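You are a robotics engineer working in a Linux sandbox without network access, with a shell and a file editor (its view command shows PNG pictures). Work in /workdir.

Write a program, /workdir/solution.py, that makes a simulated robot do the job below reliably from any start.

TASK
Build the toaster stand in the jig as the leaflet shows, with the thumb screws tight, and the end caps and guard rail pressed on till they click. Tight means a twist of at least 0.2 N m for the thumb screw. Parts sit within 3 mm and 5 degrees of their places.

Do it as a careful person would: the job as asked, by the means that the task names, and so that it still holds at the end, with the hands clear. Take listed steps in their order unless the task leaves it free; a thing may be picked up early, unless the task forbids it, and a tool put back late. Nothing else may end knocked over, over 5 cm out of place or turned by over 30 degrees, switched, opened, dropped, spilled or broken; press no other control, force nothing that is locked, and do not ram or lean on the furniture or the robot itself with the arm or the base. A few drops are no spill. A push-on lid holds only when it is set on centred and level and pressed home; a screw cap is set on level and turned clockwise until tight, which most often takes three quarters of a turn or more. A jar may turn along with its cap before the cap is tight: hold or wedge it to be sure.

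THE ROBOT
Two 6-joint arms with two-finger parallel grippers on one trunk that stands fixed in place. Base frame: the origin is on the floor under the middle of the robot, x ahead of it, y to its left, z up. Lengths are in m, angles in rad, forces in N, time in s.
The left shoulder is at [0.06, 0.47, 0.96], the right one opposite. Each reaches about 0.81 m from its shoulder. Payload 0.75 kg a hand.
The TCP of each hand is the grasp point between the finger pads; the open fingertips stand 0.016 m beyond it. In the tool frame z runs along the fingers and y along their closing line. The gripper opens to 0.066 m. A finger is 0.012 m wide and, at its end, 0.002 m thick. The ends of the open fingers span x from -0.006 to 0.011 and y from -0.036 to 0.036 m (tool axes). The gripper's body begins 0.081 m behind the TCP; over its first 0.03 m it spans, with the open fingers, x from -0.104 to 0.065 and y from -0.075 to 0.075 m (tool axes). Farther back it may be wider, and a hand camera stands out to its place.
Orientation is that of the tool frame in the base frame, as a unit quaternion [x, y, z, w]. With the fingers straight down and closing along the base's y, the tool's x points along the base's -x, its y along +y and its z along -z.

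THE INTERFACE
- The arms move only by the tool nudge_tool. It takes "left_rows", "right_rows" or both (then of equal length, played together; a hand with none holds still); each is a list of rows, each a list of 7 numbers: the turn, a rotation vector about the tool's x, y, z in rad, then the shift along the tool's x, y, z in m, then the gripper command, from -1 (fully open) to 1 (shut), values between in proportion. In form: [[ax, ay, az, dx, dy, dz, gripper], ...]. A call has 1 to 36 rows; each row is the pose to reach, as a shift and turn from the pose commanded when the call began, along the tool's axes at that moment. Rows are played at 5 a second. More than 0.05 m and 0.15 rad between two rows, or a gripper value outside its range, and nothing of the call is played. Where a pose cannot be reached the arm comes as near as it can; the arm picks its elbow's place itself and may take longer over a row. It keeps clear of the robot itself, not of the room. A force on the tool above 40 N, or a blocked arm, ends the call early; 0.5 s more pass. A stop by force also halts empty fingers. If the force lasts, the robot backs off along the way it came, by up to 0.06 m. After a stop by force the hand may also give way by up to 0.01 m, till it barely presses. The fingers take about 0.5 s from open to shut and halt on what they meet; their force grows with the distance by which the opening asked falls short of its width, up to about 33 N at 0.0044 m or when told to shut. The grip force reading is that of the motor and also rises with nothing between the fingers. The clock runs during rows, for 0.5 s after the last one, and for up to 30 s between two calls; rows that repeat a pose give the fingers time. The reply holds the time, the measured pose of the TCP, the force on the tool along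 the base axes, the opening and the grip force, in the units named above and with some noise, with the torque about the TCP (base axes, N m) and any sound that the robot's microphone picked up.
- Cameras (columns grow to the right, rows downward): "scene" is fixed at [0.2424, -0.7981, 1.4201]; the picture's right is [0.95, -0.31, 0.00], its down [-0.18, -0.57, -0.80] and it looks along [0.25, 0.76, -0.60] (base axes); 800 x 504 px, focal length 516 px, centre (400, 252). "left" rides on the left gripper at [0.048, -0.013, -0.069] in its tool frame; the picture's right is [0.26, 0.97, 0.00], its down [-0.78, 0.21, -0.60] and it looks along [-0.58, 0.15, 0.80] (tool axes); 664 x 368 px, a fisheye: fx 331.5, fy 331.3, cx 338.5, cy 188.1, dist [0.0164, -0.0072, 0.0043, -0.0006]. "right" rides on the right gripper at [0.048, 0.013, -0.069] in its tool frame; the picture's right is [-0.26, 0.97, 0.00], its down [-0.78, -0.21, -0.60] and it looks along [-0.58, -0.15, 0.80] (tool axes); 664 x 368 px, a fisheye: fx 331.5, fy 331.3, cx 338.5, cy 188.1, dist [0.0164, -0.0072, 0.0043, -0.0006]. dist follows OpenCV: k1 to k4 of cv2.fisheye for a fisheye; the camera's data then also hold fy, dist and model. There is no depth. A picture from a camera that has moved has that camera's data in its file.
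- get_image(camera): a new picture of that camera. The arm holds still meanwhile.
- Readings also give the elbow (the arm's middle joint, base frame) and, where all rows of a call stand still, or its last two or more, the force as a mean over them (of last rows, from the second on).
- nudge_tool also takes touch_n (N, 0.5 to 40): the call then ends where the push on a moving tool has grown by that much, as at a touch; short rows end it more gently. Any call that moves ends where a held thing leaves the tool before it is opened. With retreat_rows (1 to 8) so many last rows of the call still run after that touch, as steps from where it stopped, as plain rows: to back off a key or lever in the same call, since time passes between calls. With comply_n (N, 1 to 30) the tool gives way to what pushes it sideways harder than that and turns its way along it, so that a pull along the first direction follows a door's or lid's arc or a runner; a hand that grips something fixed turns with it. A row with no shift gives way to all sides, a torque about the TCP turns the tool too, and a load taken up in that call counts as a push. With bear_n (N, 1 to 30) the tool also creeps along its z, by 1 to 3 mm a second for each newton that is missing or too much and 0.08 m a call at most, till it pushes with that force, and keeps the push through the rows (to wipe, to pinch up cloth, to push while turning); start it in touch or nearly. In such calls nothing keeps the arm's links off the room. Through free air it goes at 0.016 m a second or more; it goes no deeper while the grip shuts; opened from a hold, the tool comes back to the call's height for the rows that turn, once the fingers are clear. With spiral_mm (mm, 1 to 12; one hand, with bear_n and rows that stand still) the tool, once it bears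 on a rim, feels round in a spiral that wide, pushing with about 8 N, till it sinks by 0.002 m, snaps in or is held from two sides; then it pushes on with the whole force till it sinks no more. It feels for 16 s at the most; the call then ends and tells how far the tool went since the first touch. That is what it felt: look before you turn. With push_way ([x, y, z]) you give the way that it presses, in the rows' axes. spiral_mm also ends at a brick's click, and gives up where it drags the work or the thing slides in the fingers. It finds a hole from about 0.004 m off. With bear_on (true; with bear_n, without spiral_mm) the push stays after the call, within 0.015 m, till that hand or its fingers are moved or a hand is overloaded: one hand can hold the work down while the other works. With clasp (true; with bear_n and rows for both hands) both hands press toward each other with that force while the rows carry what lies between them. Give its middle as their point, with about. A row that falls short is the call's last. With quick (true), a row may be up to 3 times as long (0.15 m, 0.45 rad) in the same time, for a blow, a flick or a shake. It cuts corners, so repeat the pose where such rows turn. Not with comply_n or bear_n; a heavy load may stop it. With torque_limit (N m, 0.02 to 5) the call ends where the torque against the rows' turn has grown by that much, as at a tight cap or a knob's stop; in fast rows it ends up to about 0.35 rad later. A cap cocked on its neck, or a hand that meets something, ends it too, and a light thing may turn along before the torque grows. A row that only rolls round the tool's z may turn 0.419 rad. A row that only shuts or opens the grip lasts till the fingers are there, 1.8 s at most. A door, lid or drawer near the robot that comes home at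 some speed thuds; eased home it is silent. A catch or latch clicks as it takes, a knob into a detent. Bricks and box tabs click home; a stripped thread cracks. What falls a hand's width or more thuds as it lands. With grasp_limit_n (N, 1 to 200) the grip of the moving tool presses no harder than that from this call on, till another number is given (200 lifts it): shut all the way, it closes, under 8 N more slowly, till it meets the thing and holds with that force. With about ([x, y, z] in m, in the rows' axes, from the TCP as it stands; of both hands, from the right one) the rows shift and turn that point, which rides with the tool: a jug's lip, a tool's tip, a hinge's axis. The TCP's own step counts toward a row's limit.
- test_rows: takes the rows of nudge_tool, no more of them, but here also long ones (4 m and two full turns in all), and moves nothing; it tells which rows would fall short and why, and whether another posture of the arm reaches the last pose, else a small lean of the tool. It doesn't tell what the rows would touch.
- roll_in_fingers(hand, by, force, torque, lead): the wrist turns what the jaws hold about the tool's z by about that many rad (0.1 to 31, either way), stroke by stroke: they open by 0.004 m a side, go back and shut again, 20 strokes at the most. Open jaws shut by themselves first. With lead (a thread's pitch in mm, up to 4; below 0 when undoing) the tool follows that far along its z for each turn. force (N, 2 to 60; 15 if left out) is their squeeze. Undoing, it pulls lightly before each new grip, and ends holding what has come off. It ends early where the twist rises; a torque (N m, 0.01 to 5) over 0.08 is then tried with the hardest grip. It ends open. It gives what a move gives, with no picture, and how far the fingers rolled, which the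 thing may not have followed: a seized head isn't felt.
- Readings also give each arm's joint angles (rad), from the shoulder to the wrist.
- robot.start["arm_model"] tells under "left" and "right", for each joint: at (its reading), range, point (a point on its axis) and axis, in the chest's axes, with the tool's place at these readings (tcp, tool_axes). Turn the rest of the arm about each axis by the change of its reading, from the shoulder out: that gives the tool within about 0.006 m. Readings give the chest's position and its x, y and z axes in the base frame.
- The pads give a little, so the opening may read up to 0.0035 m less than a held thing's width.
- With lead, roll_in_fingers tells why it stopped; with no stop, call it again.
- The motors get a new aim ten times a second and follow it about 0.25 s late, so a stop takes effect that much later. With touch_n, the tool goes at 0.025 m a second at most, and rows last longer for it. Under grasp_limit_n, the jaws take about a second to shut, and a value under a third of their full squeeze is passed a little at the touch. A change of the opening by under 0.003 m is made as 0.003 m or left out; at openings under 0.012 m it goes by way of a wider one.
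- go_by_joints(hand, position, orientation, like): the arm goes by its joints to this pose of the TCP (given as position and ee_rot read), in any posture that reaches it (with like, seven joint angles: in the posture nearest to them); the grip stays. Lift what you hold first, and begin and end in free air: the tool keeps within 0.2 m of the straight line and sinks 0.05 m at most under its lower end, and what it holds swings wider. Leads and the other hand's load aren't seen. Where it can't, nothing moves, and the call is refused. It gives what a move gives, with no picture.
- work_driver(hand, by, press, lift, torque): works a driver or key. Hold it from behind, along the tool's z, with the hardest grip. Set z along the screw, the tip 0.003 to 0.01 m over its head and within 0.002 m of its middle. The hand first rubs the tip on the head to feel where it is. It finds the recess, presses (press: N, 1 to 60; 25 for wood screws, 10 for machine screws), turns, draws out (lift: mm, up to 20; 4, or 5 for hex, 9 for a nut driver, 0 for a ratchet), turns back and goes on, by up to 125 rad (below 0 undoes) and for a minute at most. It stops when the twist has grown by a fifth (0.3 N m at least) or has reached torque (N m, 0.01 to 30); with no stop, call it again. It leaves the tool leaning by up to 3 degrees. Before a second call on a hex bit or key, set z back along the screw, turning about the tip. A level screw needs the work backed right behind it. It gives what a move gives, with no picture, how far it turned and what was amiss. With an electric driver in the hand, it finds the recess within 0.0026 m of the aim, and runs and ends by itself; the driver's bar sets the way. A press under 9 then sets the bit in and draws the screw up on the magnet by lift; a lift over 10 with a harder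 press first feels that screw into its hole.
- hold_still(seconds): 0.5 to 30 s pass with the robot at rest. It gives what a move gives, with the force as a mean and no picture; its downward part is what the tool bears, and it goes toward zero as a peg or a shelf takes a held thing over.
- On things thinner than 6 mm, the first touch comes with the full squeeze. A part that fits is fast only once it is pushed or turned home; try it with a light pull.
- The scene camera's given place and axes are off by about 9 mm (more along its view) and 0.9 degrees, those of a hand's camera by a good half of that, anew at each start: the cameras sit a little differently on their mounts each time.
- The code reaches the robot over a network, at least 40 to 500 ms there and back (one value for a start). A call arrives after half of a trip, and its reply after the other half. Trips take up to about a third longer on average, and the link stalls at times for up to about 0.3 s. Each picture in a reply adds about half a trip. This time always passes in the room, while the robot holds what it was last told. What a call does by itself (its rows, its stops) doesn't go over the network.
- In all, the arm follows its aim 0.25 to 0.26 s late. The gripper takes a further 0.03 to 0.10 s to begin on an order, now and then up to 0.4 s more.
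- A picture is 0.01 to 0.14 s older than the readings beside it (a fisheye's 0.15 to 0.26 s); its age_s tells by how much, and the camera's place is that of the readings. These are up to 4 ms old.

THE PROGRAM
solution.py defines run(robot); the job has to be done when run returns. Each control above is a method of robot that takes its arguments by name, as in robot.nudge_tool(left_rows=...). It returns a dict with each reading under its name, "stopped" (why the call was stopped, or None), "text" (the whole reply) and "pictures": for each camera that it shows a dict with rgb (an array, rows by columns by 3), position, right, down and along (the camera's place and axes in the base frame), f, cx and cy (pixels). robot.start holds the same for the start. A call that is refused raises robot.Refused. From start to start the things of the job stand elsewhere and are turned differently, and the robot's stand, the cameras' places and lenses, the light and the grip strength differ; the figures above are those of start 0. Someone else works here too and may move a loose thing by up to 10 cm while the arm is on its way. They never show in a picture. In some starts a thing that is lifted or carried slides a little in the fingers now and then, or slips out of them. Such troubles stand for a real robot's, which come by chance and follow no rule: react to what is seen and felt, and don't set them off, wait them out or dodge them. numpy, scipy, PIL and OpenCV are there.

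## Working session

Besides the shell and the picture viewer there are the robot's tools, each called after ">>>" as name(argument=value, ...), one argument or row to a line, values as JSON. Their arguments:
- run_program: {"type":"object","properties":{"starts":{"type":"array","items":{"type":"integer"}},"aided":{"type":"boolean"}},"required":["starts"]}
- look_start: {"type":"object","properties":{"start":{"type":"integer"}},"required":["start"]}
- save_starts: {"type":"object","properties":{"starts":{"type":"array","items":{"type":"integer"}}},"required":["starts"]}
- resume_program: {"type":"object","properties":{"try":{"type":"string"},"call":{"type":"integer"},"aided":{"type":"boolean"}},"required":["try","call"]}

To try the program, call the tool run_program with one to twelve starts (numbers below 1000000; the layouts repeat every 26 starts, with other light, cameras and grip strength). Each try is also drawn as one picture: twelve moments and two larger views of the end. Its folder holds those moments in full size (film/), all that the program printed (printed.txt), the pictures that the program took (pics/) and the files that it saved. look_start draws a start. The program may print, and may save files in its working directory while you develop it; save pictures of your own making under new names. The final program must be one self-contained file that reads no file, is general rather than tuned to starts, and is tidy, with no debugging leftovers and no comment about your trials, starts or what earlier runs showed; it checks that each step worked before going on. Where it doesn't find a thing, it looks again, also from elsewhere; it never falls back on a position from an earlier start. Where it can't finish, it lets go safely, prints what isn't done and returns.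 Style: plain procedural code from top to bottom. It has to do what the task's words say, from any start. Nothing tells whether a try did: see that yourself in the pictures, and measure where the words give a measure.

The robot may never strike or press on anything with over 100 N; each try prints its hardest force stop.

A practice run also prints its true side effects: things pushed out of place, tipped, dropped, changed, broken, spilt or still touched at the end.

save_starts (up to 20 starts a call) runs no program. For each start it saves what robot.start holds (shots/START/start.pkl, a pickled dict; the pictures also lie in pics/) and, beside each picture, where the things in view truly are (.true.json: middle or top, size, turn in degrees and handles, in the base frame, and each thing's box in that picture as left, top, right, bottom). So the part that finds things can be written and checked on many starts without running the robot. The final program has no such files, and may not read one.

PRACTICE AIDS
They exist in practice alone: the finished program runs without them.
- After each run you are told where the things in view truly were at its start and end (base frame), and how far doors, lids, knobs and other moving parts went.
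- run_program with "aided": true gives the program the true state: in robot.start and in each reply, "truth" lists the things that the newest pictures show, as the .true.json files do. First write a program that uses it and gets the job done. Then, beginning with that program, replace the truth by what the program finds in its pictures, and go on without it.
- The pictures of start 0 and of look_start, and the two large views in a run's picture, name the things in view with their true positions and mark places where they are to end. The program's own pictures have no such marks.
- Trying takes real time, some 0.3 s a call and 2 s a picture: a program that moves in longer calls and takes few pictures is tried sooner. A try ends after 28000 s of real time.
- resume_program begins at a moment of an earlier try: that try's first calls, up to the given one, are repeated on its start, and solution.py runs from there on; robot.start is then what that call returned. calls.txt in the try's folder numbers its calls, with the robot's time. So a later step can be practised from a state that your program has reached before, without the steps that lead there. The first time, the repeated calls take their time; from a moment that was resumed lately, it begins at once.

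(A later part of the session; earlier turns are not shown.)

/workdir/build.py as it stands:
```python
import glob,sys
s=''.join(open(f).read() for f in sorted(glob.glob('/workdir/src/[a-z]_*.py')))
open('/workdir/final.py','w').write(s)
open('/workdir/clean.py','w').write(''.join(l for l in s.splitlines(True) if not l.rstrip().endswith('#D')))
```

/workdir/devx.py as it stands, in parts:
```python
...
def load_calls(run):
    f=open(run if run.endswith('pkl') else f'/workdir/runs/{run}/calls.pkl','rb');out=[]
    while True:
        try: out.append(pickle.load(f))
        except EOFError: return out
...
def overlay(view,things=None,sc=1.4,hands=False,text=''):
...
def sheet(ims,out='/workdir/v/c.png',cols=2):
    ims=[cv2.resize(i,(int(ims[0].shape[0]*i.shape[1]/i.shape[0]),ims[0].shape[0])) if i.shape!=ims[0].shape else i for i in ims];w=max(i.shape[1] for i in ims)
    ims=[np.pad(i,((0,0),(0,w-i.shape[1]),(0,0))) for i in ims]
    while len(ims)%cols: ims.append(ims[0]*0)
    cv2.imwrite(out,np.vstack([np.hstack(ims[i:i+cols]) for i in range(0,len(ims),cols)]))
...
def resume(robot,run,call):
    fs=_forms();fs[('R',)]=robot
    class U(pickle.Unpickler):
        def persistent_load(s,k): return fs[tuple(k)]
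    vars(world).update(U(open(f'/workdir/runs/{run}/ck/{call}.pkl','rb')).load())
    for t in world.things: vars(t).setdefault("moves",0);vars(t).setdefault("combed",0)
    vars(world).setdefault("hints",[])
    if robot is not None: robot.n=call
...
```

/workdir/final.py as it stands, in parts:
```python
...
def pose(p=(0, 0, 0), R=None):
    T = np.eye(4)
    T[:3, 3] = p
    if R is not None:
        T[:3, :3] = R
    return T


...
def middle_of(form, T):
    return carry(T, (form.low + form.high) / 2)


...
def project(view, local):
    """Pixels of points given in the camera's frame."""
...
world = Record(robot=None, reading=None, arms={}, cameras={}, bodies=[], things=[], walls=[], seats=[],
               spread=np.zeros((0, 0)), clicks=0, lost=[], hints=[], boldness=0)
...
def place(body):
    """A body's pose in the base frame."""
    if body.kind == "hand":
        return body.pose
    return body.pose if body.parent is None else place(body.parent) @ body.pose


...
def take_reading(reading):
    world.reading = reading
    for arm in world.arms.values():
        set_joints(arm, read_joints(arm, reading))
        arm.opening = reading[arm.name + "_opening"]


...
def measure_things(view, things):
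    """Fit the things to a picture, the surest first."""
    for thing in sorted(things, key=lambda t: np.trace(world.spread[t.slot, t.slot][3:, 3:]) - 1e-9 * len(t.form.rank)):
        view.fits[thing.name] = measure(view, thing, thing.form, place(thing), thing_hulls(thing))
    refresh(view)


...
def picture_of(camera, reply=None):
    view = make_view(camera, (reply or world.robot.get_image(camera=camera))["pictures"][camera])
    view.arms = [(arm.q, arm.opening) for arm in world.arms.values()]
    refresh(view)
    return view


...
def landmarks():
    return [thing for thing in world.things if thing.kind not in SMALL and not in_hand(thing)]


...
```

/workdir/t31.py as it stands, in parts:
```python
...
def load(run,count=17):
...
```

```bash
cd /workdir; cat src/e_world.py; cat L.sh mkfull.sh lg.py sub.py
```

```text
# ---------------------------------------------------------------- what is known of the room
# One Kalman filter holds the errors of the arms, the mounts of the cameras and the poses of the things.

world = Record(robot=None, reading=None, arms={}, cameras={}, bodies=[], things=[], walls=[], seats=[],
               spread=np.zeros((0, 0)), clicks=0, lost=[], hints=[], boldness=0)
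MASSES = {"frame": 0.3, "brace": 0.1, "shelf": 0.5, "rail": 0.05}


def size_of(turn_deg, shift_mm):
    """Spread of a pose from its turns about and shifts along the base's axes."""
    return np.diag(np.concatenate([np.broadcast_to(turn_deg, 3) * DEG, np.broadcast_to(shift_mm, 3) * MM]) ** 2)


def enrol(body, spread):
    n = len(world.spread)
    body.slot = slice(n, n + len(spread))
    world.spread = np.pad(world.spread, (0, len(spread)))
    world.spread[body.slot, body.slot] = spread
    world.bodies.append(body)
    return body


def add_thing(kind, T, spread):
    thing = Record(kind=kind, form=FORMS[kind], pose=T, parent=None, mass=MASSES.get(kind, 0.02), done=False, lodged=False,
                   raked=0, moves=0, combed=0, name=f"{kind} {len(world.bodies)}")
    world.things.append(thing)
    return enrol(thing, spread)


def forget(thing):
    """The thing is not where it was thought to be."""
    attach(thing, None)
    world.things = [other for other in world.things if other is not thing]
    world.lost.append(thing)


def things_of(kind):
    return [thing for thing in world.things if thing.kind == kind]


def place(body):
    """A body's pose in the base frame."""
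    if body.kind == "hand":
        return body.pose
    return body.pose if body.parent is None else place(body.parent) @ body.pose


def rates_of(body):
    """How a body's pose in the base frame changes with the filter's state."""
    J = np.zeros((6, len(world.spread)))
    if body.kind == "hand":
        links = true_links(body)
        joints = joint_rates(links)
        J[:, body.slot] = np.hstack([joints, joints * weight_torques(links, load_of(body)), np.eye(6)[:, 3:], np.eye(6)])
    elif body.parent is None:
        J[:, body.slot] = np.eye(6)
    else:
        parent = place(body.parent)
        J = step_at(parent[:3, 3], place(body)[:3, 3]) @ rates_of(body.parent)
        J[:, body.slot] = both(parent[:3, :3])
    return J


def rates_between(body, other):
    """How a body's pose changes with the state as seen from another body, in the base's axes."""
    return rates_of(body) - step_at(place(other)[:3, 3], place(body)[:3, 3]) @ rates_of(other)


def attach(thing, parent):
    """From now on the thing moves with this body, or with none."""
    T = place(thing)
    frame = np.eye(4) if parent is None else place(parent)
    change = np.eye(len(world.spread))
    change[thing.slot] = both(frame[:3, :3].T) @ (rates_of(thing) if parent is None else rates_between(thing, parent))
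    world.spread = change @ world.spread @ change.T
    thing.pose, thing.parent = inverse(frame) @ T, parent


def loosen(thing, spread, about=None):
    """The thing may have moved by this much, about its origin or another point."""
    M = np.eye(6) if about is None else step_at(about, place(thing)[:3, 3])
    if thing.parent is not None:
        M = both(place(thing.parent)[:3, :3].T) @ M
    world.spread[thing.slot, thing.slot] += M @ spread @ M.T


def unsettle(thing, turn_deg, shift_mm):
    """A thing at rest may have been pushed about a little."""
    tilt = 0.02 if thing.kind == "jig" or "tray" in thing.kind else 0.15
    loosen(thing, size_of((tilt * turn_deg, tilt * turn_deg, turn_deg), (shift_mm, shift_mm, tilt * shift_mm)),
           middle_of(thing.form, place(thing)))


def root_of(body):
    """The hand that holds a thing, or the thing on the table that bears it."""
    return body if body.kind == "hand" or body.parent is None else root_of(body.parent)


def in_hand(thing):
    return root_of(thing) if root_of(thing).kind == "hand" else None


def set_place(thing, T, spread, parent=None):
    """Forget what was known of the thing's pose and start from this one."""
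    thing.pose, thing.parent = T if parent is None else inverse(place(parent)) @ T, parent
    world.spread[thing.slot, :] = world.spread[:, thing.slot] = 0
    loosen(thing, spread)


def correct(change):
    for body in world.bodies:
        if body.kind == "hand":
            body.errors = body.errors + change[body.slot]
            body.pose = true_links(body).tool
        else:
            body.pose = moved(body.pose, change[body.slot])


def learn(rates, miss, noise):
    """Take in that rates times the state's error is found to be the miss."""
    shared = world.spread @ rates.T
    gain = shared @ np.linalg.inv(rates @ shared + noise)
    world.spread = world.spread - gain @ shared.T
    correct(gain @ miss)


def set_joints(arm, q):
    fade = np.exp(-norm((q - arm.q) * (1, 1, 0.7, 0.4, 0.4, 0.2)) / 0.6)
    drift = slice(arm.slot.start + DRIFT.start, arm.slot.stop)
    world.spread[drift, :] *= fade
    world.spread[:, drift] *= fade
    world.spread[drift, drift] += np.diag((1 - fade ** 2) * DRIFT_SIZE ** 2)
    arm.errors = np.append(arm.errors[:DRIFT.start], arm.errors[DRIFT] * fade)
    arm.q = q
    arm.pose = true_links(arm).tool


def take_reading(reading):
    world.reading = reading
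    for arm in world.arms.values():
        set_joints(arm, read_joints(arm, reading))
        arm.opening = reading[arm.name + "_opening"]


def set_up(robot):
    start = robot.start
    world.robot, world.bodies, world.things, world.spread = robot, [], [], np.zeros((0, 0))
    for name, sign in zip(HANDS, SIDES):
        shoulder = np.round(np.add(start["chest position"], start["arm_model"][name]["point"][1]), 3)
        arm = Record(kind="hand", name=name, sign=sign, shoulder=shoulder, errors=np.zeros(len(ERROR_SIZE)), held=None,
                     grip=-1.0)
        arm.q = arm.aim = read_joints(arm, start)
        world.arms[name] = enrol(arm, np.diag(ERROR_SIZE ** 2))
    take_reading(start)
    for name in (*HANDS, "scene"):
        T, arm = make_view(name, start["pictures"][name]).pose, world.arms.get(name)
        camera = Record(kind="camera", parent=arm, pose=T if arm is None else inverse(arm.pose) @ T)
        world.cameras[name] = enrol(camera, size_of(0.45, 4.5) if arm else size_of(0.8, 10))


def other_arm(arm):
    return world.arms[HANDS[arm.name == "left"]]


def finger_place(arm, side):
    return arm.pose @ pose((0, side * 0.4875 * arm.opening, 0))


def hulls_of(arm):
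    links = true_links(arm)
    return [(FINGER_HULLS[side], finger_place(arm, side)) for side in SIDES] + [
        (FORMS["hand"], arm.pose), (FORMS["link"], pose(links.elbow, links.fore)),
        (FORMS["link"], pose(links.shoulder, axes_from(links.elbow - links.shoulder, links.upper[:, 1])))]


def arm_hulls():
    return gather([placed for arm in world.arms.values() for placed in hulls_of(arm)])


def thing_hulls(skip=None):
    return gather([(thing.form, place(thing)) for thing in world.things if thing is not skip])


# ---------------------------------------------------------------- fitting shapes to pictures

def lay_on(views, form, T, spread, blockers):
    """Lay a shape on the edges of pictures, from a pose with a known spread.

    Gives the step from that pose, what the edges tell of it, how well they fit (0 to 1) and the points' count.
    """
    def outlines(step, spacing):
        pieces = blockers and joined(gather([(form, moved(T, step))] * bool(len(form.planes))), blockers)
        lines = [outline(view, form, moved(T, step), pieces, view.hulls, spacing) for view in views]
        return [(view, line) for view, line in zip(views, lines) if len(line.index) > 5]

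    step = np.zeros(6)
    seen = outlines(step, 4)
    if not seen:
        return step, np.zeros((6, 6)), 0.0, 0
    rates = np.vstack([line.rate for _, line in seen])
    doubt = np.sqrt(((rates @ spread) * rates).sum(1).mean())
    if doubt > 2.5:
        sparse = outlines(step, 4 * max(1, len(rates) / 150))
        step = search([(view, line, np.eye(6)) for view, line in sparse], spread, 3000 if doubt > 8 else 1200)
        seen = outlines(step, 4)
        if not seen:
            return step, np.zeros((6, 6)), 0.0, 0
        rates = np.vstack([line.rate for _, line in seen])
    for view, line in seen:
        find_edges(view, line, 6)
    edges = Record(found=np.vstack([line.found for _, line in seen]),
                   strength=np.vstack([line.strength for _, line in seen]))
    begun = step
    for blur in (2.5, 2.5, 2, 2, 1.5, 1.5, 1, 1, 0.8, 0.8):
        aim, weight = pull_of(edges, rates @ (step - begun), min(blur, 0.8 + doubt))
        told = rates.T @ (rates * weight[:, None]) / (1 + blur ** 2)
        pull = rates.T @ (weight * (aim + rates @ begun)) / (1 + blur ** 2)
        step = spread @ np.linalg.solve(np.eye(6) + told @ spread, pull)
    rims = np.concatenate([line.rim for _, line in seen])
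    return step, told, float(np.average(weight, weights=np.where(rims, 1, 0.4)) / 0.8), len(weight)


def refresh(view):
    """Place the view's camera and the arms as they were when it was taken, by what is known now."""
    for arm, (q, opening) in zip(world.arms.values(), view.arms):
        set_joints(arm, q)
        arm.opening = opening
    view.pose, view.hulls = place(world.cameras[view.camera]), arm_hulls()


def measure(view, body, form, T, blockers, least_fit=0.55):
    """Fit a shape that moves with a body to a picture, and take the result into the filter."""
    camera = world.cameras[view.camera]
    refresh(view)
    if blockers is None:
        view.hulls = None
    rates = step_at(place(body)[:3, 3], T[:3, 3]) @ rates_between(body, camera)
    middle = carry(T, form.corners.mean(0))
    slack = 0.15 + 0.7 * norm(middle - view.pose[:3, 3])
    M = step_at(middle, T[:3, 3])
    shared = world.spread @ rates.T
    spread = rates @ shared + M @ size_of(slack * MM / np.ptp(form.corners, axis=0).max() / DEG, slack) @ M.T
    step, told, fit, count = lay_on([view], form, T, spread, blockers)
    if fit >= least_fit and count >= 12:
        world.spread = world.spread - shared @ told @ np.linalg.solve(np.eye(6) + spread @ told, shared.T)
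        world.spread = (world.spread + world.spread.T) / 2
        correct(shared @ np.linalg.solve(spread, step))
    return fit, count


def measure_fingers(view):
    arm = world.arms[view.camera]
    for side in SIDES * 2:
        measure(view, arm, FINGER_LINES[side], finger_place(arm, side), None)
    refresh(view)


def shows(view, thing):
    fit, count = view.fits[thing.name]
    return fit >= 0.55 and count >= 12


def belies(view, thing):
    fit, count = view.fits[thing.name]
    return fit < 0.55 and count >= 12


def measure_things(view, things):
    """Fit the things to a picture, the surest first."""
    for thing in sorted(things, key=lambda t: np.trace(world.spread[t.slot, t.slot][3:, 3:]) - 1e-9 * len(t.form.rank)):
        view.fits[thing.name] = measure(view, thing, thing.form, place(thing), thing_hulls(thing))
    refresh(view)


def fit_of_all(views, things):
    """How well some things have fitted some pictures; not a number if too little of them shows."""
    fits, counts = np.transpose([view.fits[thing.name] for view in views for thing in things])
    return fits @ counts / counts.sum() if counts.sum() > 120 else np.nan


def sights_of(views, root, group, spacing):
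    pieces = thing_hulls()
    return [(view, outline(view, thing.form, place(thing), pieces, view.hulls, spacing), step_at(root.pose[:3, 3], place(thing)[:3, 3]))
            for view in views for thing in group]


def comb_round(views, root, group):
    """Put a thing, with what it bears, where the pictures show it best within a hand's breadth of its place."""
    T, options = root.pose, []
    for x, y, yaw in itertools.product(np.arange(-2, 3) * 0.042, np.arange(-2, 3) * 0.042, (0, -16, 16)):
        root.pose = shifted(turned(T, yaw * DEG * Z, middle_of(root.form, T)), (x, y, 0))
        for size, count in ((1, 800), (0.25, 200)):
            spread = size_of((0.1, 0.1, 6 * size), (16 * size, 16 * size, 0.5))
            root.pose = moved(root.pose, search(sights_of(views, root, group, 12), spread, count))
        sights = sights_of(views, root, group, 6)
        options.append((sum(map_score(view, line, line.pixels[None], 2)[0] - 0.15 * len(line.index) for view, line, _ in sights), root.pose))
    root.pose = max(options, key=lambda option: option[0])[1]


def follow_up(view, root, group):
    """If a thing and what it bears fit a picture poorly, see whether they have been pushed aside or put elsewhere."""
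    before, views = fit_of_all([view], group), [view]
    for far in (False, True) if before < 0.45 and root.combed < 4 else (False,) if before < 0.58 else ():
        if far and view.camera != "scene":
            views.append(picture_of("scene"))
            measure_things(views[1], group)
            if fit_of_all(views[1:], group) > 0.62:
                break
        spread, fits, states = world.spread.copy(), dict(view.fits), [dict(vars(body)) for body in world.bodies]
        if far:
            comb_round(views, root, group)
        unsettle(root, 2, 7)
        for each, thing in itertools.product(views[::-1], sorted(group, key=lambda thing: -fits[thing.name][1])):
            measure_things(each, [thing])
        trace("follow up", root.name, far, before, fit_of_all(views, group), root.pose[:3, 3] / MM)  #D
        if fit_of_all(views, group) > max(before + 0.15, 0.68):
            break
        world.spread, view.fits = spread, fits
        for body, state in zip(world.bodies, states):
            vars(body).update(state)
        root.combed += far
        refresh(view)


def fit_near(thing, views, T, spread):
    """Lay a thing on pictures near a pose, without taking the result into the filter."""
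    blockers = thing_hulls(thing)
    for scale in (1, 0.05):
        T = moved(T, lay_on(views, thing.form, T, scale * spread, blockers)[0])
    fits, counts = np.transpose([lay_on([view], thing.form, T, slack_of(thing, T, 0.4), blockers)[2:] for view in views])
    return Record(pose=T, fit=fits @ counts / max(counts.sum(), 12), count=counts.sum(), merit=(fits - 0.4) @ counts)


def slack_of(thing, T, shift_mm):
    """The spread of a pose in which a thing's ends may be off by so much."""
    M = step_at(middle_of(thing.form, T), T[:3, 3])
    return M @ size_of(2 * shift_mm * MM / (thing.form.high - thing.form.low).max() / DEG, shift_mm) @ M.T


def picture_of(camera, reply=None):
    view = make_view(camera, (reply or world.robot.get_image(camera=camera))["pictures"][camera])
    view.arms = [(arm.q, arm.opening) for arm in world.arms.values()]
    refresh(view)
    return view


def look(camera, things=None):
    view, things = picture_of(camera), world.things if things is None else things
    measure_things(view, things)
    for root in things:
        if root.parent is None and root.kind not in SMALL:
            follow_up(view, root, [thing for thing in things if root_of(thing) is root])
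    return view
#!/bin/bash
# L.sh RUN from to [extra grep -v pattern]
awk -v a=$2 -v b=$3 '$1>=a && $1<=b' /workdir/runs/$1/log.txt | grep -v -E "bring|find | CK |doubt|${4:-@@@}" | sed -E 's/^([0-9]+) [0-9]+\/[0-9]+/\1/; s/ cross brace//; s/ thumb screw//' | cut -c1-${W:-125}
#!/bin/sh
# self-contained dev build (logs + checkpoints) as solution.py
cd /workdir; python build.py; cat final.py devx.py > solution.py
printf '\njob=run\ndef run(robot):\n    watchdog(12000);job(Rec(robot))\n' >> solution.py
# lg.py RUN n1 n2 ... (or RUN:n) : sheet of snaps
import sys,cv2,numpy as np
run=None;ims=[]
for a in sys.argv[1:]:
    if 'start' in a: run=a;continue
    ims.append(cv2.imread(f'/workdir/runs/{run}/snap/{a}.jpg'))
n=len(ims);size=(830,460) if n<=2 else (700,388) if n<=4 else (560,310)
ims=[cv2.resize(i,size,interpolation=cv2.INTER_AREA) for i in ims if i is not None]
c=2 if len(ims)<=4 else 3
while len(ims)%c: ims.append(ims[0]*0)
cv2.imwrite('/workdir/v/c.png',np.vstack([np.hstack(ims[i:i+c]) for i in range(0,len(ims),c)]))
def sub(f,a,b):
    f='/workdir/src/'+f+('' if f.endswith('.py') else '.py');s=open(f).read();assert s.count(a)==1,(f,a,s.count(a));open(f,'w').write(s.replace(a,b))
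def cut(f,a,b,new=''):
    """replace from marker a up to (not including) marker b"""
    f='/workdir/src/'+f+('' if f.endswith('.py') else '.py');s=open(f).read();assert s.count(a)==1,(f,a,s.count(a));i=s.index(a);j=s.index(b,i+1) if b else len(s);open(f,'w').write(s[:i]+new+s[j:])
```

```bash
cd /workdir; ls runs | tail -14; for s in 121 137 114; do echo == $s; grep -n -E "PLAN shelf|PLAN none|TROUBLE" runs/038_start$s/log.txt | sed -E 's/^[0-9]+://; s/^([0-9]+) [0-9]+\/[0-9]+/\1/' | head -14 | cut -c1-150; done
```

```text
036_start98
037_start91
038_start106
038_start112
038_start114
038_start116
038_start120
038_start121
038_start122
038_start123
038_start124
038_start127
038_start129
038_start137
== 121
52 PLAN none
52 PLAN none
70 PLAN none
86 PLAN none
303 PLAN shelf 6 hand over 9.85 l t20 az-1 m9 [-97   0  24] -> r t15 az5 m9 [-83 -29   9]  0
312 PLAN shelf 6 hand over 9.48 l t66 az-68 m5 [-97  -1  24] -> r t14 az22 m9 [-83 -29   9]  0
330 PLAN shelf 6 direct 3.20 r t13 az20 m5 [-81 -33   9] -> r t86 az1 m9 [-81 -33   9] shelf 0
352 TROUBLE it has turned in the fingers
352 PLAN shelf 6 direct 1.32 r t85 az7 m5 [-76 -31   8] -> r t86 az9 m9 [-76 -31   8] shelf 0
370 TROUBLE it has turned in the fingers
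370 PLAN none
370 TROUBLE it is out of reach
370 PLAN none
370 TROUBLE it is out of reach
== 137
70 PLAN none
70 PLAN none
70 PLAN none
70 PLAN none
248 PLAN shelf 6 hand over 10.19 l t10 az0 m9 [-97  -1  23] -> r t23 az37 m9 [-82  33   9]  0
260 PLAN shelf 6 hand over 10.12 l t65 az-79 m5 [-97  -2  23] -> r t18 az18 m9 [-82  39   9]  0
278 PLAN shelf 6 direct 3.28 r t17 az14 m5 [-80  39   6] -> r t82 az-18 m9 [-80  39   6] shelf 0
302 TROUBLE it has turned in the fingers
302 PLAN none
302 TROUBLE it is out of reach
302 PLAN none
302 TROUBLE it is out of reach
302 PLAN none
302 TROUBLE it is out of reach
== 114
53 PLAN none
53 PLAN none
53 PLAN none
53 PLAN none
211 PLAN shelf 6 hand over 9.88 l t15 az-1 m9 [-97  -1  23] -> r t19 az7 m9 [-82  33   9]  0
221 PLAN shelf 6 hand over 9.85 l t65 az-74 m5 [-97   0  24] -> r t12 az10 m9 [-82  39   9]  0
240 PLAN shelf 6 direct 2.98 r t11 az3 m5 [-80  38   7] -> r t81 az-21 m9 [-80  38   7] shelf 0
249 TROUBLE things are not where they were
249 PLAN shelf 6 direct 1.48 r t83 az-20 m5 [-80  37   7] -> r t82 az-26 m9 [-80  37   7] shelf 0
276 TROUBLE it has turned in the fingers
276 PLAN none
283 TROUBLE it cannot be set in as it is held
294 PLAN shelf 29 hand over 15.90 l t0 az-163 m9 [-97  -3  24] -> r t31 az95 m9 [-84  27   9]  0
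307 PLAN shelf 29 hand over 16.89 l t65 az-91 m5 [-97  -2  21] -> r t33 az89 m9 [-84  33   9]  0
```

```bash
cd /workdir; ./L.sh 038_start121 290 350 | head -50; cat t76.py
```

```text
290 view left (0.74 156) 
292 sink 12.0 is 12.8 2.46 14.0
293 sink 4.00 is 4.37 1.57 14.0
294 sink -3.00 is 0.50 2.05 14.0
298 where 0.85 482.0 stray 0.84 481.0 [-0.1 -0.3 0.2 0.3 0.9 0.7]
303 where 0.86 311.0 stray 0.89 289.0 [-0.5 -1.6 -0.0 0.8 1.3 1.6]
303 seen front 0.86 311.0 True
303 view left (0.85 130) 
303 view right (0.89 194) 
303 PLAN shelf 6 hand over 9.85 l t20 az-1 m9 [-97   0  24] -> r t15 az5 m9 [-83 -29   9]  0
305 before shelf 6 (0.80 479) 
307 before shelf 6 (0.79 487) 
309 shut 14.8 of 14.6
311 lifted 14.8
312 held 0.80 456.0 [0.0 -0.0 0.0 -0.0 -0.0 -0.0] op 14.8
312 view left (0.80 459) 
312 PLAN shelf 6 hand over 9.48 l t66 az-68 m5 [-97  -1  24] -> r t14 az22 m9 [-83 -29   9]  0
317 held 0.74 1050.0 [-0.2 -0.5 0.1 0.2 -0.1 -0.1] op 14.8
317 view left (0.78 454) 
317 view right (0.68 579) 
319 before shelf 6 (0.86 461) 
322 before shelf 6 (0.87 414) 
326 shut 15.3 of 18.0
330 held 0.72 242.0 [0.0 0.0 0.0 -0.1 0.0 0.1] op 13.0
330 view right (0.71 240) 
330 PLAN shelf 6 direct 3.20 r t13 az20 m5 [-81 -33   9] -> r t86 az1 m9 [-81 -33   9] shelf 0
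336 held far 0.79 764.0 [-0.4 -2.6 -5.7 3.4 -10.6 5.1]
336 held 0.56 822.0 [4.1 1.2 -0.7 0.5 -0.9 0.9] op 13.3
336 view right (0.87 222) 
336 view left (0.76 557) 
338 view left (0.86 423) 
344 sink 6.00 is 25.6 5.39 15.6
345 wiggled 25.9
346 wiggled 25.8
350 held far 0.80 756.0 [-8.8 2.1 -1.3 -5.2 -1.8 -7.7]
350 held 0.40 740.0 [7.0 7.1 -1.1 4.1 -3.0 -0.6] op 16.4
350 view right (0.78 320) 
350 view left (0.80 440) 
import re
exec(open('/workdir/final.py').read());exec(open('/workdir/devx.py').read())
def trace(*a): pass
for n in (121,137,114,120,122,124,127,129,116,123):
    run=f'038_start{n}';L=open(f'runs/{run}/log.txt').read().split('\n')
    ks=[int(l.split()[0]) for i,l in enumerate(L) if 'CK shelf' in l and ('direct' in L[i+1] or 'none' in L[i+1])][:3]
    for ck in ks:
        resume(None,run,ck);th=things_of('shelf')[0];arm=in_hand(th)
        if not arm: continue
        seat=[s for s in world.seats if s.kind=='shelf'][0];G=inverse(th.pose);T=goal_of(seat)@G
        q=readings_for(arm,T);g=Record(tools=G[None],widths=np.array([.018]),costs=np.zeros(1))
        print(n,ck,arm.name[0],'jig',np.round(place(seat.base)[:2,3]*1000),'q',np.round(q,2),'tilt %.0f az %.0f'%(np.arccos(-T[2,2])/DEG,np.arctan2(T[1,2],T[0,2])/DEG),'y up %.2f'%T[2,1],'reach %.1f'%reach_cost(arm,.5,T[None],raised(T,.047)[None],backed(T,.04)[None])[0],'room',np.round(room_cost(arm,T[None],g.widths,.047,obstacles([th]))[0],1))
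```

```bash
cd /workdir; python build.py; python t76.py 2>&1 | tail -20; python -c "
import pickle
s=pickle.load(open('shots/0/start.pkl','rb'));print(s['arm_model']['left']['range'])"
```

```text
121 330 r jig [ 600. -186.] q [ 0.77  0.5   2.08 -2.3   1.07  1.18] tilt 86 az 1 y up -1.00 reach 0.0 room [0.]
121 352 r jig [ 600. -186.] q [ 0.7   0.48  2.12 -2.53  1.03  1.46] tilt 86 az 9 y up -0.98 reach 0.4 room [0.]
121 370 r jig [ 600. -186.] q [ 0.65  0.45  2.14 -2.69  0.95  1.41] tilt 85 az 15 y up -0.99 reach inf room [0.]
137 278 r jig [ 554. -193.] q [ 1.03  0.64  1.71 -1.61  1.3   0.66] tilt 82 az -18 y up -0.99 reach 0.5 room [0.1]
137 302 r jig [ 554. -193.] q [ 1.03  0.73  1.52 -1.46  1.43  0.5 ] tilt 81 az -28 y up -0.98 reach inf room [0.6]
137 302 r jig [ 554. -193.] q [ 1.03  0.73  1.52 -1.46  1.43  0.5 ] tilt 81 az -28 y up -0.98 reach inf room [0.6]
114 240 r jig [ 550. -239.] q [ 0.95  0.56  1.86 -1.6   1.31  0.83] tilt 81 az -21 y up -0.99 reach 0.1 room [0.1]
114 249 r jig [ 550. -239.] q [ 0.96  0.6   1.79 -1.52  1.38  0.78] tilt 82 az -26 y up -0.99 reach 0.3 room [0.2]
114 276 r jig [ 550. -239.] q [ 0.96  0.69  1.63 -1.44  1.52  0.68] tilt 84 az -35 y up -0.99 reach 0.9 room [inf]
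120 380 r jig [ 608. -235.] q [ 0.6   0.41  2.17 -2.54  1.01  1.32] tilt 81 az 5 y up -0.99 reach 0.4 room [0.]
122 312 r jig [554. -35.] q [ 0.98  0.58  1.85 -2.21  0.97  1.09] tilt 83 az 17 y up -0.99 reach 0.1 room [0.]
124 360 r jig [ 604. -190.] q [ 0.7   0.46  2.06 -2.28  1.    1.11] tilt 82 az 3 y up -0.99 reach 0.0 room [0.]
127 370 r jig [549. -40.] q [ 0.98  0.56  1.88 -2.17  0.95  1.09] tilt 83 az 16 y up -0.99 reach 0.1 room [0.]
129 307 r jig [557. -38.] q [ 0.96  0.57  1.83 -2.15  0.97  0.98] tilt 82 az 16 y up -0.99 reach 0.2 room [0.]
116 398 r jig [ 655. -186.] q [ 0.68  0.54  1.85 -2.24  0.86  0.92] tilt 79 az 0 y up -0.98 reach 0.1 room [0.]
123 425 r jig [ 655. -138.] q [ 0.76  0.6   1.79 -2.26  0.87  0.97] tilt 82 az 4 y up -0.99 reach 0.3 room [0.]
[[-3.05433, 3.05433], [-1.81514, 1.22173], [0.0, 0.0], [0.03491, 3.10669], [-3.05433, 3.05433], [-1.8326, 2.19911], [-3.05433, 3.05433]]
```

```bash
cd /workdir; for s in 120 129 116 123 114; do tail -1 runs/038_start$s/log.txt | cut -c1-80; done; for s in 89 91 93; do tail -1 runs/034_start$s/log.txt | cut -c1-80; done; nproc; free -m | head -2
cat > t80.py <<'E'
import sys,re,collections
for run in sys.argv[1:]:
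    c=collections.Counter();n=collections.Counter();last=0
    for l in open(f'runs/{run}/log.txt'):
        m=re.match(r'(\d+) (\d+)/(\d+) (\S+)( \S+)?',l)
        if not m: continue
        k=m.group(4)+((m.group(5) or '') if m.group(4) in('PLAN','CK') else '');t=int(m.group(3));c[k]+=t-last;n[k]+=1;last=t
    print(run,last,[(k,v,n[k]) for k,v in c.most_common(16)])
E
python t80.py 038_start120 038_start129 038_start116 034_start89
```

```text
1928 8483/3137 view right (0.83 115) 
2050 6981/224 TROUBLE it does not go in
1157 3197/162 PLAN none
547 1505/130 PLAN none
1327 6550/2084 !! nudge_tool stopped in row 4 (right hand): the force on the too
1483 3549/294 view right (0.80 91) 
1286 3549/243 view right (0.87 95) 
1363 3727/271 view right (0.80 72) 
2
               total        used        free      shared  buff/cache   available
Mem:            3984         377        3540          13         309        3606
038_start120 3137 [('held', 2755, 119), ('find', 87, 56), ('PLAN hook', 69, 34), ('PLAN screw', 57, 20), ('PLAN none', 31, 10), ('where', 31, 45), ('before', 22, 93), ('CK hover', 21, 30), ('view', 17, 211), ('PLAN cap', 10, 8), ('stroke', 8, 4), ('follow', 7, 3), ('TROUBLE', 5, 15), ('seen', 4, 22), ('bring', 2, 269), ('PLAN brace', 2, 8)]
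038_start129 224 [('held', 51, 171), ('PLAN cap', 41, 54), ('find', 37, 24), ('view', 26, 346), ('CK hover', 13, 57), ('where', 11, 18), ('stroke', 10, 4), ('before', 8, 41), ('PLAN screw', 5, 8), ('bring', 4, 288), ('PLAN brace', 3, 8), ('wiggled', 3, 253), ('seen', 2, 12), ('PLAN shelf', 2, 3), ('follow', 1, 2), ('CK brace', 1, 9)]
038_start116 162 [('find', 41, 29), ('PLAN screw', 19, 8), ('held', 15, 42), ('CK hover', 14, 13), ('where', 14, 18), ('stroke', 9, 4), ('view', 8, 100), ('before', 7, 38), ('PLAN none', 7, 7), ('PLAN hook', 5, 4), ('PLAN cap', 5, 2), ('slide', 4, 14), ('turned', 3, 4), ('bring', 2, 133), ('PLAN frame', 2, 5), ('PLAN shelf', 2, 3)]
034_start89 294 [('find', 69, 37), ('PLAN cap', 38, 11), ('PLAN hook', 35, 29), ('where', 29, 36), ('PLAN screw', 25, 9), ('held', 24, 68), ('before', 23, 64), ('view', 11, 162), ('stroke', 11, 4), ('CK hover', 10, 26), ('bring', 4, 184), ('PLAN brace', 3, 11), ('down?', 3, 4), ('PLAN frame', 2, 4), ('CK frame', 1, 4), ('sink', 1, 79)]
```

```bash
cd /workdir; cat src/c_vision.py
```

```text
# ---------------------------------------------------------------- pictures

MAPS, NUMBERS = {}, itertools.count()


def project(view, local):
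    """Pixels of points given in the camera's frame."""
    if view.dist is None:
        flat = local[..., :2] / np.maximum(local[..., 2:], 1e-3)
    else:
        r = np.sqrt(local[..., :1] ** 2 + local[..., 1:2] ** 2) + 1e-9
        angle = np.arctan2(r, local[..., 2:])
        a2 = np.minimum(angle, 1.4) ** 2
        k = view.dist.tolist()
        flat = local[..., :2] * (angle / r * (1 + a2 * (k[0] + a2 * (k[1] + a2 * (k[2] + a2 * k[3])))))
    return flat * view.focal.astype(flat.dtype) + view.centre.astype(flat.dtype)


def pixels_of(view, points):
    return project(view, (np.asarray(points) - view.pose[:3, 3]) @ view.pose[:3, :3])


def rays_of(view, pixels):
    flat = (np.atleast_2d(pixels).astype(float) - view.centre) / view.focal
    if view.dist is None:
        local = unit(np.column_stack([flat, np.ones(len(flat))]))
    else:
        r = np.maximum(np.linalg.norm(flat, axis=1), 1e-9)
        angle, k = r.copy(), view.dist
        for _ in range(4):
            a2 = angle ** 2
            angle = r / (1 + a2 * (k[0] + a2 * (k[1] + a2 * (k[2] + a2 * k[3]))))
        local = np.column_stack([flat * (np.sin(angle) / r)[:, None], np.cos(angle)])
    return local @ view.pose[:3, :3].T


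def in_picture(view, pixels, border=3):
    h, w = view.rgb.shape[:2]
    inside = (pixels > border).all(-1) & (pixels[..., 0] < w - 1 - border) & (pixels[..., 1] < h - 1 - border)
    if view.dist is not None:
        inside &= np.linalg.norm((pixels - view.centre) / view.focal, axis=-1) < 1.06
    return inside


def read_at(image, pixels):
    shape_in = pixels.shape[:-1]
    flat = pixels.reshape(-1, 2).astype(np.float32)
    count = len(flat)
    flat = np.vstack([flat, np.zeros((-count % 512 + 512, 2), np.float32)]).reshape(-1, 512, 2)
    out = cv2.remap(image, flat, None, cv2.INTER_LINEAR, borderMode=cv2.BORDER_REPLICATE)
    return out.reshape(-1, *image.shape[2:])[:count].reshape(*shape_in, *image.shape[2:])


def make_view(camera, picture):
    fisheye = picture.get("model") == "fisheye"
    view = Record(camera=camera, rgb=np.asarray(picture["rgb"]), number=next(NUMBERS), fits={},
                  focal=np.array([picture["f"], picture.get("fy", picture["f"])], float),
                  centre=np.array([picture["cx"], picture["cy"]], float),
                  dist=np.array(picture["dist"], float) if fisheye else None,
                  pose=pose(picture["position"], axes_from(picture["along"], picture["down"])))
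    if not fisheye:
        view.centre -= 0.5
    return view


def kept(make):
    """Keep the latest maps that a function has made of pictures."""
    def fetch(view, *details):
        key = (make, view.number, *details)
        MAPS[key] = MAPS.pop(key) if key in MAPS else make(view, *details)
        while sum(maps.nbytes for maps in MAPS.values()) > 80e6:
            del MAPS[next(iter(MAPS))]
        return MAPS[key]
    return fetch


def packed(maps, blur=0):
    """Maps in hundredths; blurred ones need only every second pixel."""
    return np.array([np.round((m[::2, ::2] if blur > 1 else m) * 100).astype(np.int8) for m in maps])


def blurred(image, blur):
    return cv2.GaussianBlur(image.astype(np.float32), (0, 0), blur)


@kept
def image_of(view):
    return blurred(view.rgb, 0.7)


def contrast(slope, level):
    """Edge strength from 0 to 1; the same step counts for more in the dark."""
    power = (slope ** 2).mean(-1)
    return power / (power + (0.9 + 0.022 * level) ** 2)


def ramp(value, low, high):
    return np.clip((value - low) / (high - low), 0, 1)


@kept
def thin_edges(view):
    """For eight directions, the strength of the edges that run that way, in hundredths."""
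    image = image_of(view)
    gx, gy = (cv2.Sobel(image, cv2.CV_32F, a, 1 - a, scale=1 / 8) for a in (1, 0))
    xx, yy, xy = (cv2.transform(product, np.full((1, 3), 1 / 3)) for product in (gx * gx, gy * gy, gx * gy))
    angle, size = 0.5 * np.arctan2(2 * xy, xx - yy), np.sqrt(xx + yy)
    grid = np.stack(np.meshgrid(np.arange(size.shape[1]), np.arange(size.shape[0])), -1).astype(np.float32)
    way = np.stack([np.cos(angle), np.sin(angle)], -1)
    ridge = size > 0.5
    for sign in SIDES:
        ridge &= size >= cv2.remap(size, grid + sign * way, None, cv2.INTER_LINEAR)
    strength = contrast(size[ridge, None] * 0.7, image[ridge].mean(-1))
    maps = np.zeros((8, *size.shape), np.int8)
    maps[:, ridge] = packed(strength * np.cos(angle[ridge] - np.arange(8)[:, None] * np.pi / 8) ** 16)
    return maps


@kept
def edge_maps(view, blur):
    """For eight directions, how near each pixel is to an edge that runs that way; about 0 on average."""
    near = [np.minimum(blurred(thin, blur) * 0.025 * blur, 1) for thin in thin_edges(view)]
    return packed((m - 0.7 * cv2.blur(m, (int(8 * blur + 9),) * 2) for m in near), blur)


@kept
def tone_maps(view, blur):
    """For each tone, how well each pixel has it; steel has no colour and is known by its edges."""
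    if blur:
        return packed((blurred(m, blur) / 100 for m in tone_maps(view, 0)), blur)
    image = blurred(view.rgb, 1)
    level, logs = cv2.transform(image, np.full((1, 3), 1 / 3)), np.log(image + 8)
    red, yellow = logs[..., 0] - logs[..., 1], logs[..., 1] - logs[..., 2]
    few = np.stack([red, yellow, level], -1)[::5, ::5].reshape(-1, 3)
    few = few[few[:, 2] >= np.percentile(few[:, 2], 60)]
    colour = np.hypot(few[:, 0], few[:, 1])
    pale = np.median(few[colour <= max(0.2, np.percentile(colour, 20))], 0)
    red, yellow, level = red - pale[0], yellow - pale[1], level / max(pale[2], 1)
    lit, colour = ramp(level, 0.12, 0.2), np.hypot(red, yellow)
    edges = np.minimum(blurred(thin_edges(view).sum(0), 2) / 32, 1)
    maps = {"dark": ramp(level, 0.62, 0.42) * ramp(colour, 0.32, 0.2),
            "orange": ramp(red, 0.27, 0.37) * ramp(yellow, 0.15, 0.3) * lit,
            "teal": ramp(red, -0.15, -0.3) * lit,
            "brass": ramp(yellow - 1.6 * np.maximum(red, 0.05), 0.08, 0.18) * lit,
            "white": ramp(colour, 0.2, 0.1) * ramp(level, 0.45, 0.65) * np.minimum(blurred(edges, 5) * 4, 1),
            "steel": edges,
            "wood": ramp(red, 0.04, 0.1) * ramp(red, 0.34, 0.27) * ramp(yellow, 0.1, 0.18) * lit}
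    return packed(maps.get(tone, 0 * level) for tone in TONES)


def look_up(make, view, blur, layer, pixels):
    maps, pixels = make(view, blur), pixels / 2 if blur > 1 else pixels
    u = np.clip(pixels[..., 0] + 0.5, 0, maps.shape[2] - 1).astype(np.int32)
    v = np.clip(pixels[..., 1] + 0.5, 0, maps.shape[1] - 1).astype(np.int32)
    return maps.ravel()[(layer * maps.shape[1] + v) * maps.shape[2] + u] * np.float32(0.01)


def outline(view, form, T, blockers=None, fingers=None, spacing=3.0, hulls=True):
    """The visible edge points of a placed shape, with their pixels and how these move with it."""
    eye = view.pose[:3, 3]
    to = form.points - carry(inverse(T), eye)
    distance = np.linalg.norm(to, axis=1)
    left, right = (to * form.left).sum(1) / distance, (to * form.right).sum(1) / distance
    rim = left * right < 0
    keep = rim | ((left < -0.05) & (right < -0.05) & ~form.smooth)
    across = np.linalg.norm(np.cross(to, form.tangents), axis=1) / distance
    keep &= form.rank < form.pitch * across / distance * view.focal[0] / spacing
    index = np.nonzero(keep)[0]
    points = carry(T, form.points[index])
    local = (points - eye) @ view.pose[:3, :3]
    pixels = project(view, local)
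    keep = in_picture(view, pixels) & (local[:, 2] > 0.01)
    for pieces, margin in ((blockers, -0.15 * MM), (fingers, 0.8 * MM)):
        if pieces is not None and keep.any():
            keep[keep] = ~hidden(eye, points[keep], pieces, margin)
    index, points, local, pixels = index[keep], points[keep], local[keep], pixels[keep]
    slope = np.stack([project(view, local + 1e-5 * axis) - pixels for axis in view.pose[:3, :3]], -1) / 1e-5
    along = unit(np.einsum("nij,nj->ni", slope, form.tangents[index] @ T[:3, :3].T))
    normal = np.column_stack([-along[:, 1], along[:, 0]])
    outward = np.einsum("nij,nj->ni", slope, (form.left + form.right)[index] @ T[:3, :3].T)
    normal *= np.where((normal * outward).sum(1) < 0, -1, 1)[:, None]
    lever = (points - T[:3, 3])[:, None, :]
    motion = np.concatenate([np.cross(lever, slope), slope], -1)
    return Record(index=index, points=points, pixels=pixels, normal=normal, motion=motion, slope=slope,
                  rate=np.einsum("ni,nij->nj", normal, motion), rim=rim[index], tone=form.tone[index])


def find_edges(view, line, reach):
    """For each point of an outline the few strongest edges across it: their offsets and strengths."""
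    offsets = np.arange(-reach - 1, reach + 1.25, 0.5)
    along = np.column_stack([-line.normal[:, 1], line.normal[:, 0]])[:, None]
    at = line.pixels[:, None] + offsets[None, :, None] * line.normal[:, None]
    colours = sum(read_at(image_of(view), at + side * along) for side in (-1, 0, 1)) / 3
    slope = colours[:, 2:] - colours[:, :-2]
    size = np.sqrt((slope ** 2).mean(-1))
    strength = contrast(slope, colours[:, 1:-1].mean(-1))
    dark = (line.tone == TONES.index("dark")) & line.rim
    strength *= np.where(dark[:, None] & (slope.sum(-1) < 0), 0.25, 1)
    coloured = TONE_WEIGHTS[line.tone] > 1
    inside = look_up(tone_maps, view, 0, line.tone[:, None], at[:, 1:-1] - 2.5 * line.normal[:, None]) if coloured.any() else 0
    strength *= np.where(coloured[:, None], 0.15 + 0.85 * inside, 1)
    before, middle, after = size[:, :-2], size[:, 1:-1], size[:, 2:]
    strength = np.where((middle >= before) & (middle > after), strength[:, 1:-1], 0)
    place = offsets[2:-2] + 0.25 * (before - after) / np.minimum(before - 2 * middle + after, -1e-6)
    best = np.argsort(-strength, 1)[:, :4]
    line.found = np.clip(np.take_along_axis(place, best, 1), -reach - 1, reach + 1)
    line.strength = np.take_along_axis(strength, best, 1)


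def pull_of(line, shift, blur):
    """Where the edges near each point draw it, and how firmly."""
    near = line.strength * np.exp(-0.5 * ((line.found - shift[:, None]) / blur) ** 2)
    total = near.sum(1)
    return (near * line.found).sum(1) / np.maximum(total, 1e-9), total / (total + 0.25)


def map_score(view, line, pixels, blur):
    layer = np.round(np.arctan2(line.normal[:, 1], line.normal[:, 0]) / (np.pi / 8)).astype(int) % 8
    score = look_up(edge_maps, view, blur, layer, pixels) @ np.where(line.rim, 1.0, 0.6)
    weight = TONE_WEIGHTS[line.tone] * line.rim
    if not weight.any():
        return score
    pixels, across, tone = pixels[:, weight > 0], (blur + 1) * line.normal[weight > 0], line.tone[weight > 0]
    inside, outside = (look_up(tone_maps, view, blur, tone, pixels + side * across) for side in SIDES)
    return score + (inside - 0.6 * outside) @ weight[weight > 0]


def search(sights, spread, count=1500):
    """The step, drawn from a spread, that lays the outlines best on their pictures' edges.

    A sight is a view, an outline and the matrix that maps the step to that outline's own step.
    """
    sights = [(view, line, line.motion @ M) for view, line, M in sights if len(line.index)]
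    if not sights:
        return np.zeros(len(spread))
    values, vectors = np.linalg.eigh(spread)
    root = vectors * np.sqrt(np.maximum(values, 0))
    moves = [(motion @ root).astype(np.float32) for _, _, motion in sights]
    every = np.concatenate(moves).reshape(-1, len(spread))
    sizes, ways = np.linalg.eigh(every.T @ every / len(every) * 2)
    sizes = np.sqrt(np.maximum(sizes, 1e-9))
    total = sum(len(line.index) for _, line, _ in sights)
    tries = np.vstack([np.zeros(len(spread)), RANDOM.normal(size=(count, len(spread))) * 1.2])
    blurs = [b for b in (8, 4, 2) if b < sizes.max() * 0.7] + [2, 1, 1]
    for blur in blurs:
        score = -0.5 * (tries ** 2).sum(1) * (0.01 * total + 0.3)
        for (view, line, _), move in zip(sights, moves):
            pixels = line.pixels.astype(np.float32) + np.tensordot(tries.astype(np.float32), move, (1, 2))
            score += map_score(view, line, pixels, blur)
        best = tries[np.argsort(-score)[:count // 40]]
        jitter = RANDOM.normal(size=(count // 2, len(spread))) * np.minimum(0.6, 0.6 * blur / sizes) @ ways.T
        tries = np.vstack([best, best[(RANDOM.random(count // 2) ** 2 * len(best)).astype(int)] + jitter])
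    return root @ best[0]
```

```bash
cd /workdir; grep -n -E "PLAN cap|TROUBLE|!!" runs/038_start129/log.txt | sed -E 's/^[0-9]+://; s/^([0-9]+) [0-9]+\/[0-9]+/\1/' | head -24 | cut -c1-150
```

```text
754 PLAN cap 16 direct 3.22 r t33 az88 m9 [ 0 -9 16] -> r t40 az1 m9 [ 0 -9 16] back right end cap 0
757 TROUBLE it is not where it was
770 PLAN cap 29 direct 3.25 r t41 az92 m9 [-9  0 16] -> r t40 az1 m9 [-9  0 16] back right end cap 0
779 PLAN cap 29 direct 2.94 r t40 az91 m5 [-9 -1 19] -> r t34 az1 m9 [-9 -1 19] back right end cap 0
800 !! nudge_tool None (heard: snap)
804 PLAN cap 19 stop 4.89 l t10 az-88 m9 [-1  0 21] -> l t10 az-0 m9 [-1  0 21] front left end cap 0
813 PLAN cap 19 stop 4.10 l t10 az-85 m5 [-2  1 21] -> l t11 az-87 m9 [-2  1 21] front left end cap 0
828 PLAN cap 19 direct 2.39 l t61 az2 m9 [ 0  5 17] -> l t60 az0 m9 [ 0  5 17] back left end cap 0
838 PLAN cap 19 direct 2.33 l t60 az0 m5 [-1  5 16] -> l t61 az0 m9 [-1  5 16] back left end cap 0
859 !! nudge_tool None (heard: snap)
863 PLAN cap 17 direct 2.26 r t1 az-27 m9 [-3  0 21] -> r t0 az161 m9 [-3  0 21] front right end cap 0
873 PLAN cap 17 direct 1.87 r t1 az-5 m5 [-2  0 21] -> r t1 az92 m9 [-2  0 21] front right end cap 0
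888 !! nudge_tool None (heard: snap)
892 PLAN cap 18 stop 6.02 r t44 az126 m5 [ 0 11  7] -> r t30 az-74 m9 [ 0 11  7]  0
901 PLAN cap 18 stop 5.03 r t45 az127 m5 [ 0 12  6] -> r t30 az-25 m5 [ 0 12  6]  0
909 PLAN cap 18 direct 3.20 l t13 az-25 m5 [ 0 10  5] -> l t100 az1 m9 [ 0 10  5] front left end cap 0
921 PLAN cap 18 direct 1.92 l t11 az-30 m5 [ 0 10  5] -> l t102 az0 m9 [ 0 10  5] front left end cap 0
951 TROUBLE it does not go in
951 PLAN cap 18 direct 2.19 l t101 az2 m5 [ 1 11  6] -> l t101 az2 m9 [ 1 11  6] front left end cap 0
976 TROUBLE it does not go in
976 PLAN cap 18 direct 2.51 l t101 az2 m5 [ 2 11  6] -> l t101 az2 m9 [ 2 11  6] front left end cap 0
1007 TROUBLE it does not go in
1007 PLAN cap 18 direct 2.66 l t101 az3 m5 [ 2 12  7] -> l t100 az3 m9 [ 2 12  7] front left end cap 0
1037 TROUBLE it does not go in
```

```bash
cd /workdir; ./L.sh 038_start129 921 976 | head -60; ls runs/038_start129/snap | sort -n | awk -F. '$1>905 && $1<1010' | tr '\n' ' '; cat t61.py
```

```text
921 held 0.78 94.0 [-0.0 0.0 0.0 0.1 0.0 -0.1] op 20.8
921 view left (0.81 82) 
921 PLAN cap 18 direct 1.92 l t11 az-30 m5 [ 0 10  5] -> l t102 az0 m9 [ 0 10  5] front left end cap 0
927 held 0.89 136.0 [0.3 -1.7 0.2 1.2 0.4 0.1] op 20.8
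927 view left (0.95 79) 
927 view right (0.67 37) 
929 sink 4.00 is 9.68 0.64 20.8
930 wiggled 9.52
931 wiggled 9.67
935 held 0.87 147.0 [-0.1 -0.8 -0.3 -0.2 1.2 0.2] op 20.8
935 view left (0.89 62) 
935 view right (0.77 43) 
939 sink 4.00 is 10.8 0.18 20.8
940 wiggled 10.9
941 wiggled 10.8
945 held 0.86 153.0 [-1.1 -0.4 -0.9 0.9 1.6 0.2] op 20.8
945 view left (0.84 78) 
945 view right (0.82 50) 
948 sink 4.00 is 10.8 0.64 20.8
949 wiggled 11.0
950 wiggled 11.1
951 TROUBLE it does not go in
951 PLAN cap 18 direct 2.19 l t101 az2 m5 [ 1 11  6] -> l t101 az2 m9 [ 1 11  6] front left end cap 0
955 held 0.85 145.0 [-1.5 -0.5 -1.5 0.8 1.3 0.6] op 20.8
955 view left (0.87 63) 
955 view right (0.78 47) 
957 sink 4.00 is 11.0 0.51 20.8
958 wiggled 11.0
959 wiggled 11.0
963 held 0.86 144.0 [-1.6 -0.1 -1.7 0.6 1.7 0.9] op 20.8
963 view left (0.90 74) 
963 view right (0.82 52) 
965 sink 4.00 is 11.0 1.00 20.8
966 wiggled 10.9
967 wiggled 10.8
971 held 0.86 122.0 [-2.0 -0.3 -2.1 0.8 1.7 0.8] op 20.8
971 view left (0.89 71) 
971 view right (0.77 50) 
973 sink 4.00 is 11.2 0.73 20.8
974 wiggled 11.1
975 wiggled 11.0
976 TROUBLE it does not go in
976 PLAN cap 18 direct 2.51 l t101 az2 m5 [ 2 11  6] -> l t101 az2 m9 [ 2 11  6] front left end cap 0
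909.jpg 913.jpg 917.jpg 921.jpg 927.jpg 935.jpg 945.jpg 955.jpg 963.jpg 971.jpg 981.jpg 991.jpg 1001.jpg import sys
exec(open('/workdir/final.py').read());exec(open('/workdir/devx.py').read())
def trace(*a): pass
run,ck,a,b=sys.argv[1],*map(int,sys.argv[2:5])
V=replay(run,ck,b,'rail')
ims=[]
for i,v in V.items():
    if i>=a:
        im=(255*(v.rgb[:,:,::-1]/255.)**.7).astype(np.uint8).copy();cv2.putText(im,f'{i} {v.camera}',(5,20),0,.6,(255,0,255),2);ims.append(cv2.resize(im,(560,310),interpolation=cv2.INTER_AREA))
sheet(ims[:9],cols=3)
```

```bash
cd /workdir; cat > t81.py <<'E'
# t81.py RUN ck a b [zoom] : raw + overlay crops round the held thing
import sys
exec(open('/workdir/final.py').read());exec(open('/workdir/devx.py').read())
def trace(*a): pass
def pixels_of(view, points): return project(view, (np.asarray(points) - view.pose[:3, 3]) @ view.pose[:3, :3])
run,ck,a,b=sys.argv[1],*map(int,sys.argv[2:5]);R=int(sys.argv[5]) if len(sys.argv)>5 else 70
resume(None,run,ck);C=load_calls(run);ims=[]
th=[x.held for x in world.arms.values() if x.held][0]
for i in range(ck+1,b+1):
    k,kw,r=C[i]
    if k!='get_image': take_reading(r);continue
    v=picture_of(kw['camera'],r);measure_things(v,landmarks()+[th])
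    if i<a: continue
    u,w=pixels_of(v,middle_of(th.form,place(th))).astype(int);sc=400/(2*R)
    for im in (cv2.resize((255*(v.rgb[:,:,::-1]/255.)**.7).astype(np.uint8),None,fx=sc,fy=sc,interpolation=cv2.INTER_CUBIC),overlay(v,sc=sc)):
        im=np.pad(im,((400,400),(400,400),(0,0)));x,y=int(u*sc)+400,int(w*sc)+400
        im=im[max(y-200,0):y+200,max(x-200,0):x+200].copy();cv2.putText(im,f'{i} {v.camera}',(5,20),0,.6,(255,0,255),2);ims.append(cv2.resize(im,(400,400)))
sheet(ims[:8],cols=4)
E
python t81.py 038_start129 921 922 936
```

```text
(no output)
```

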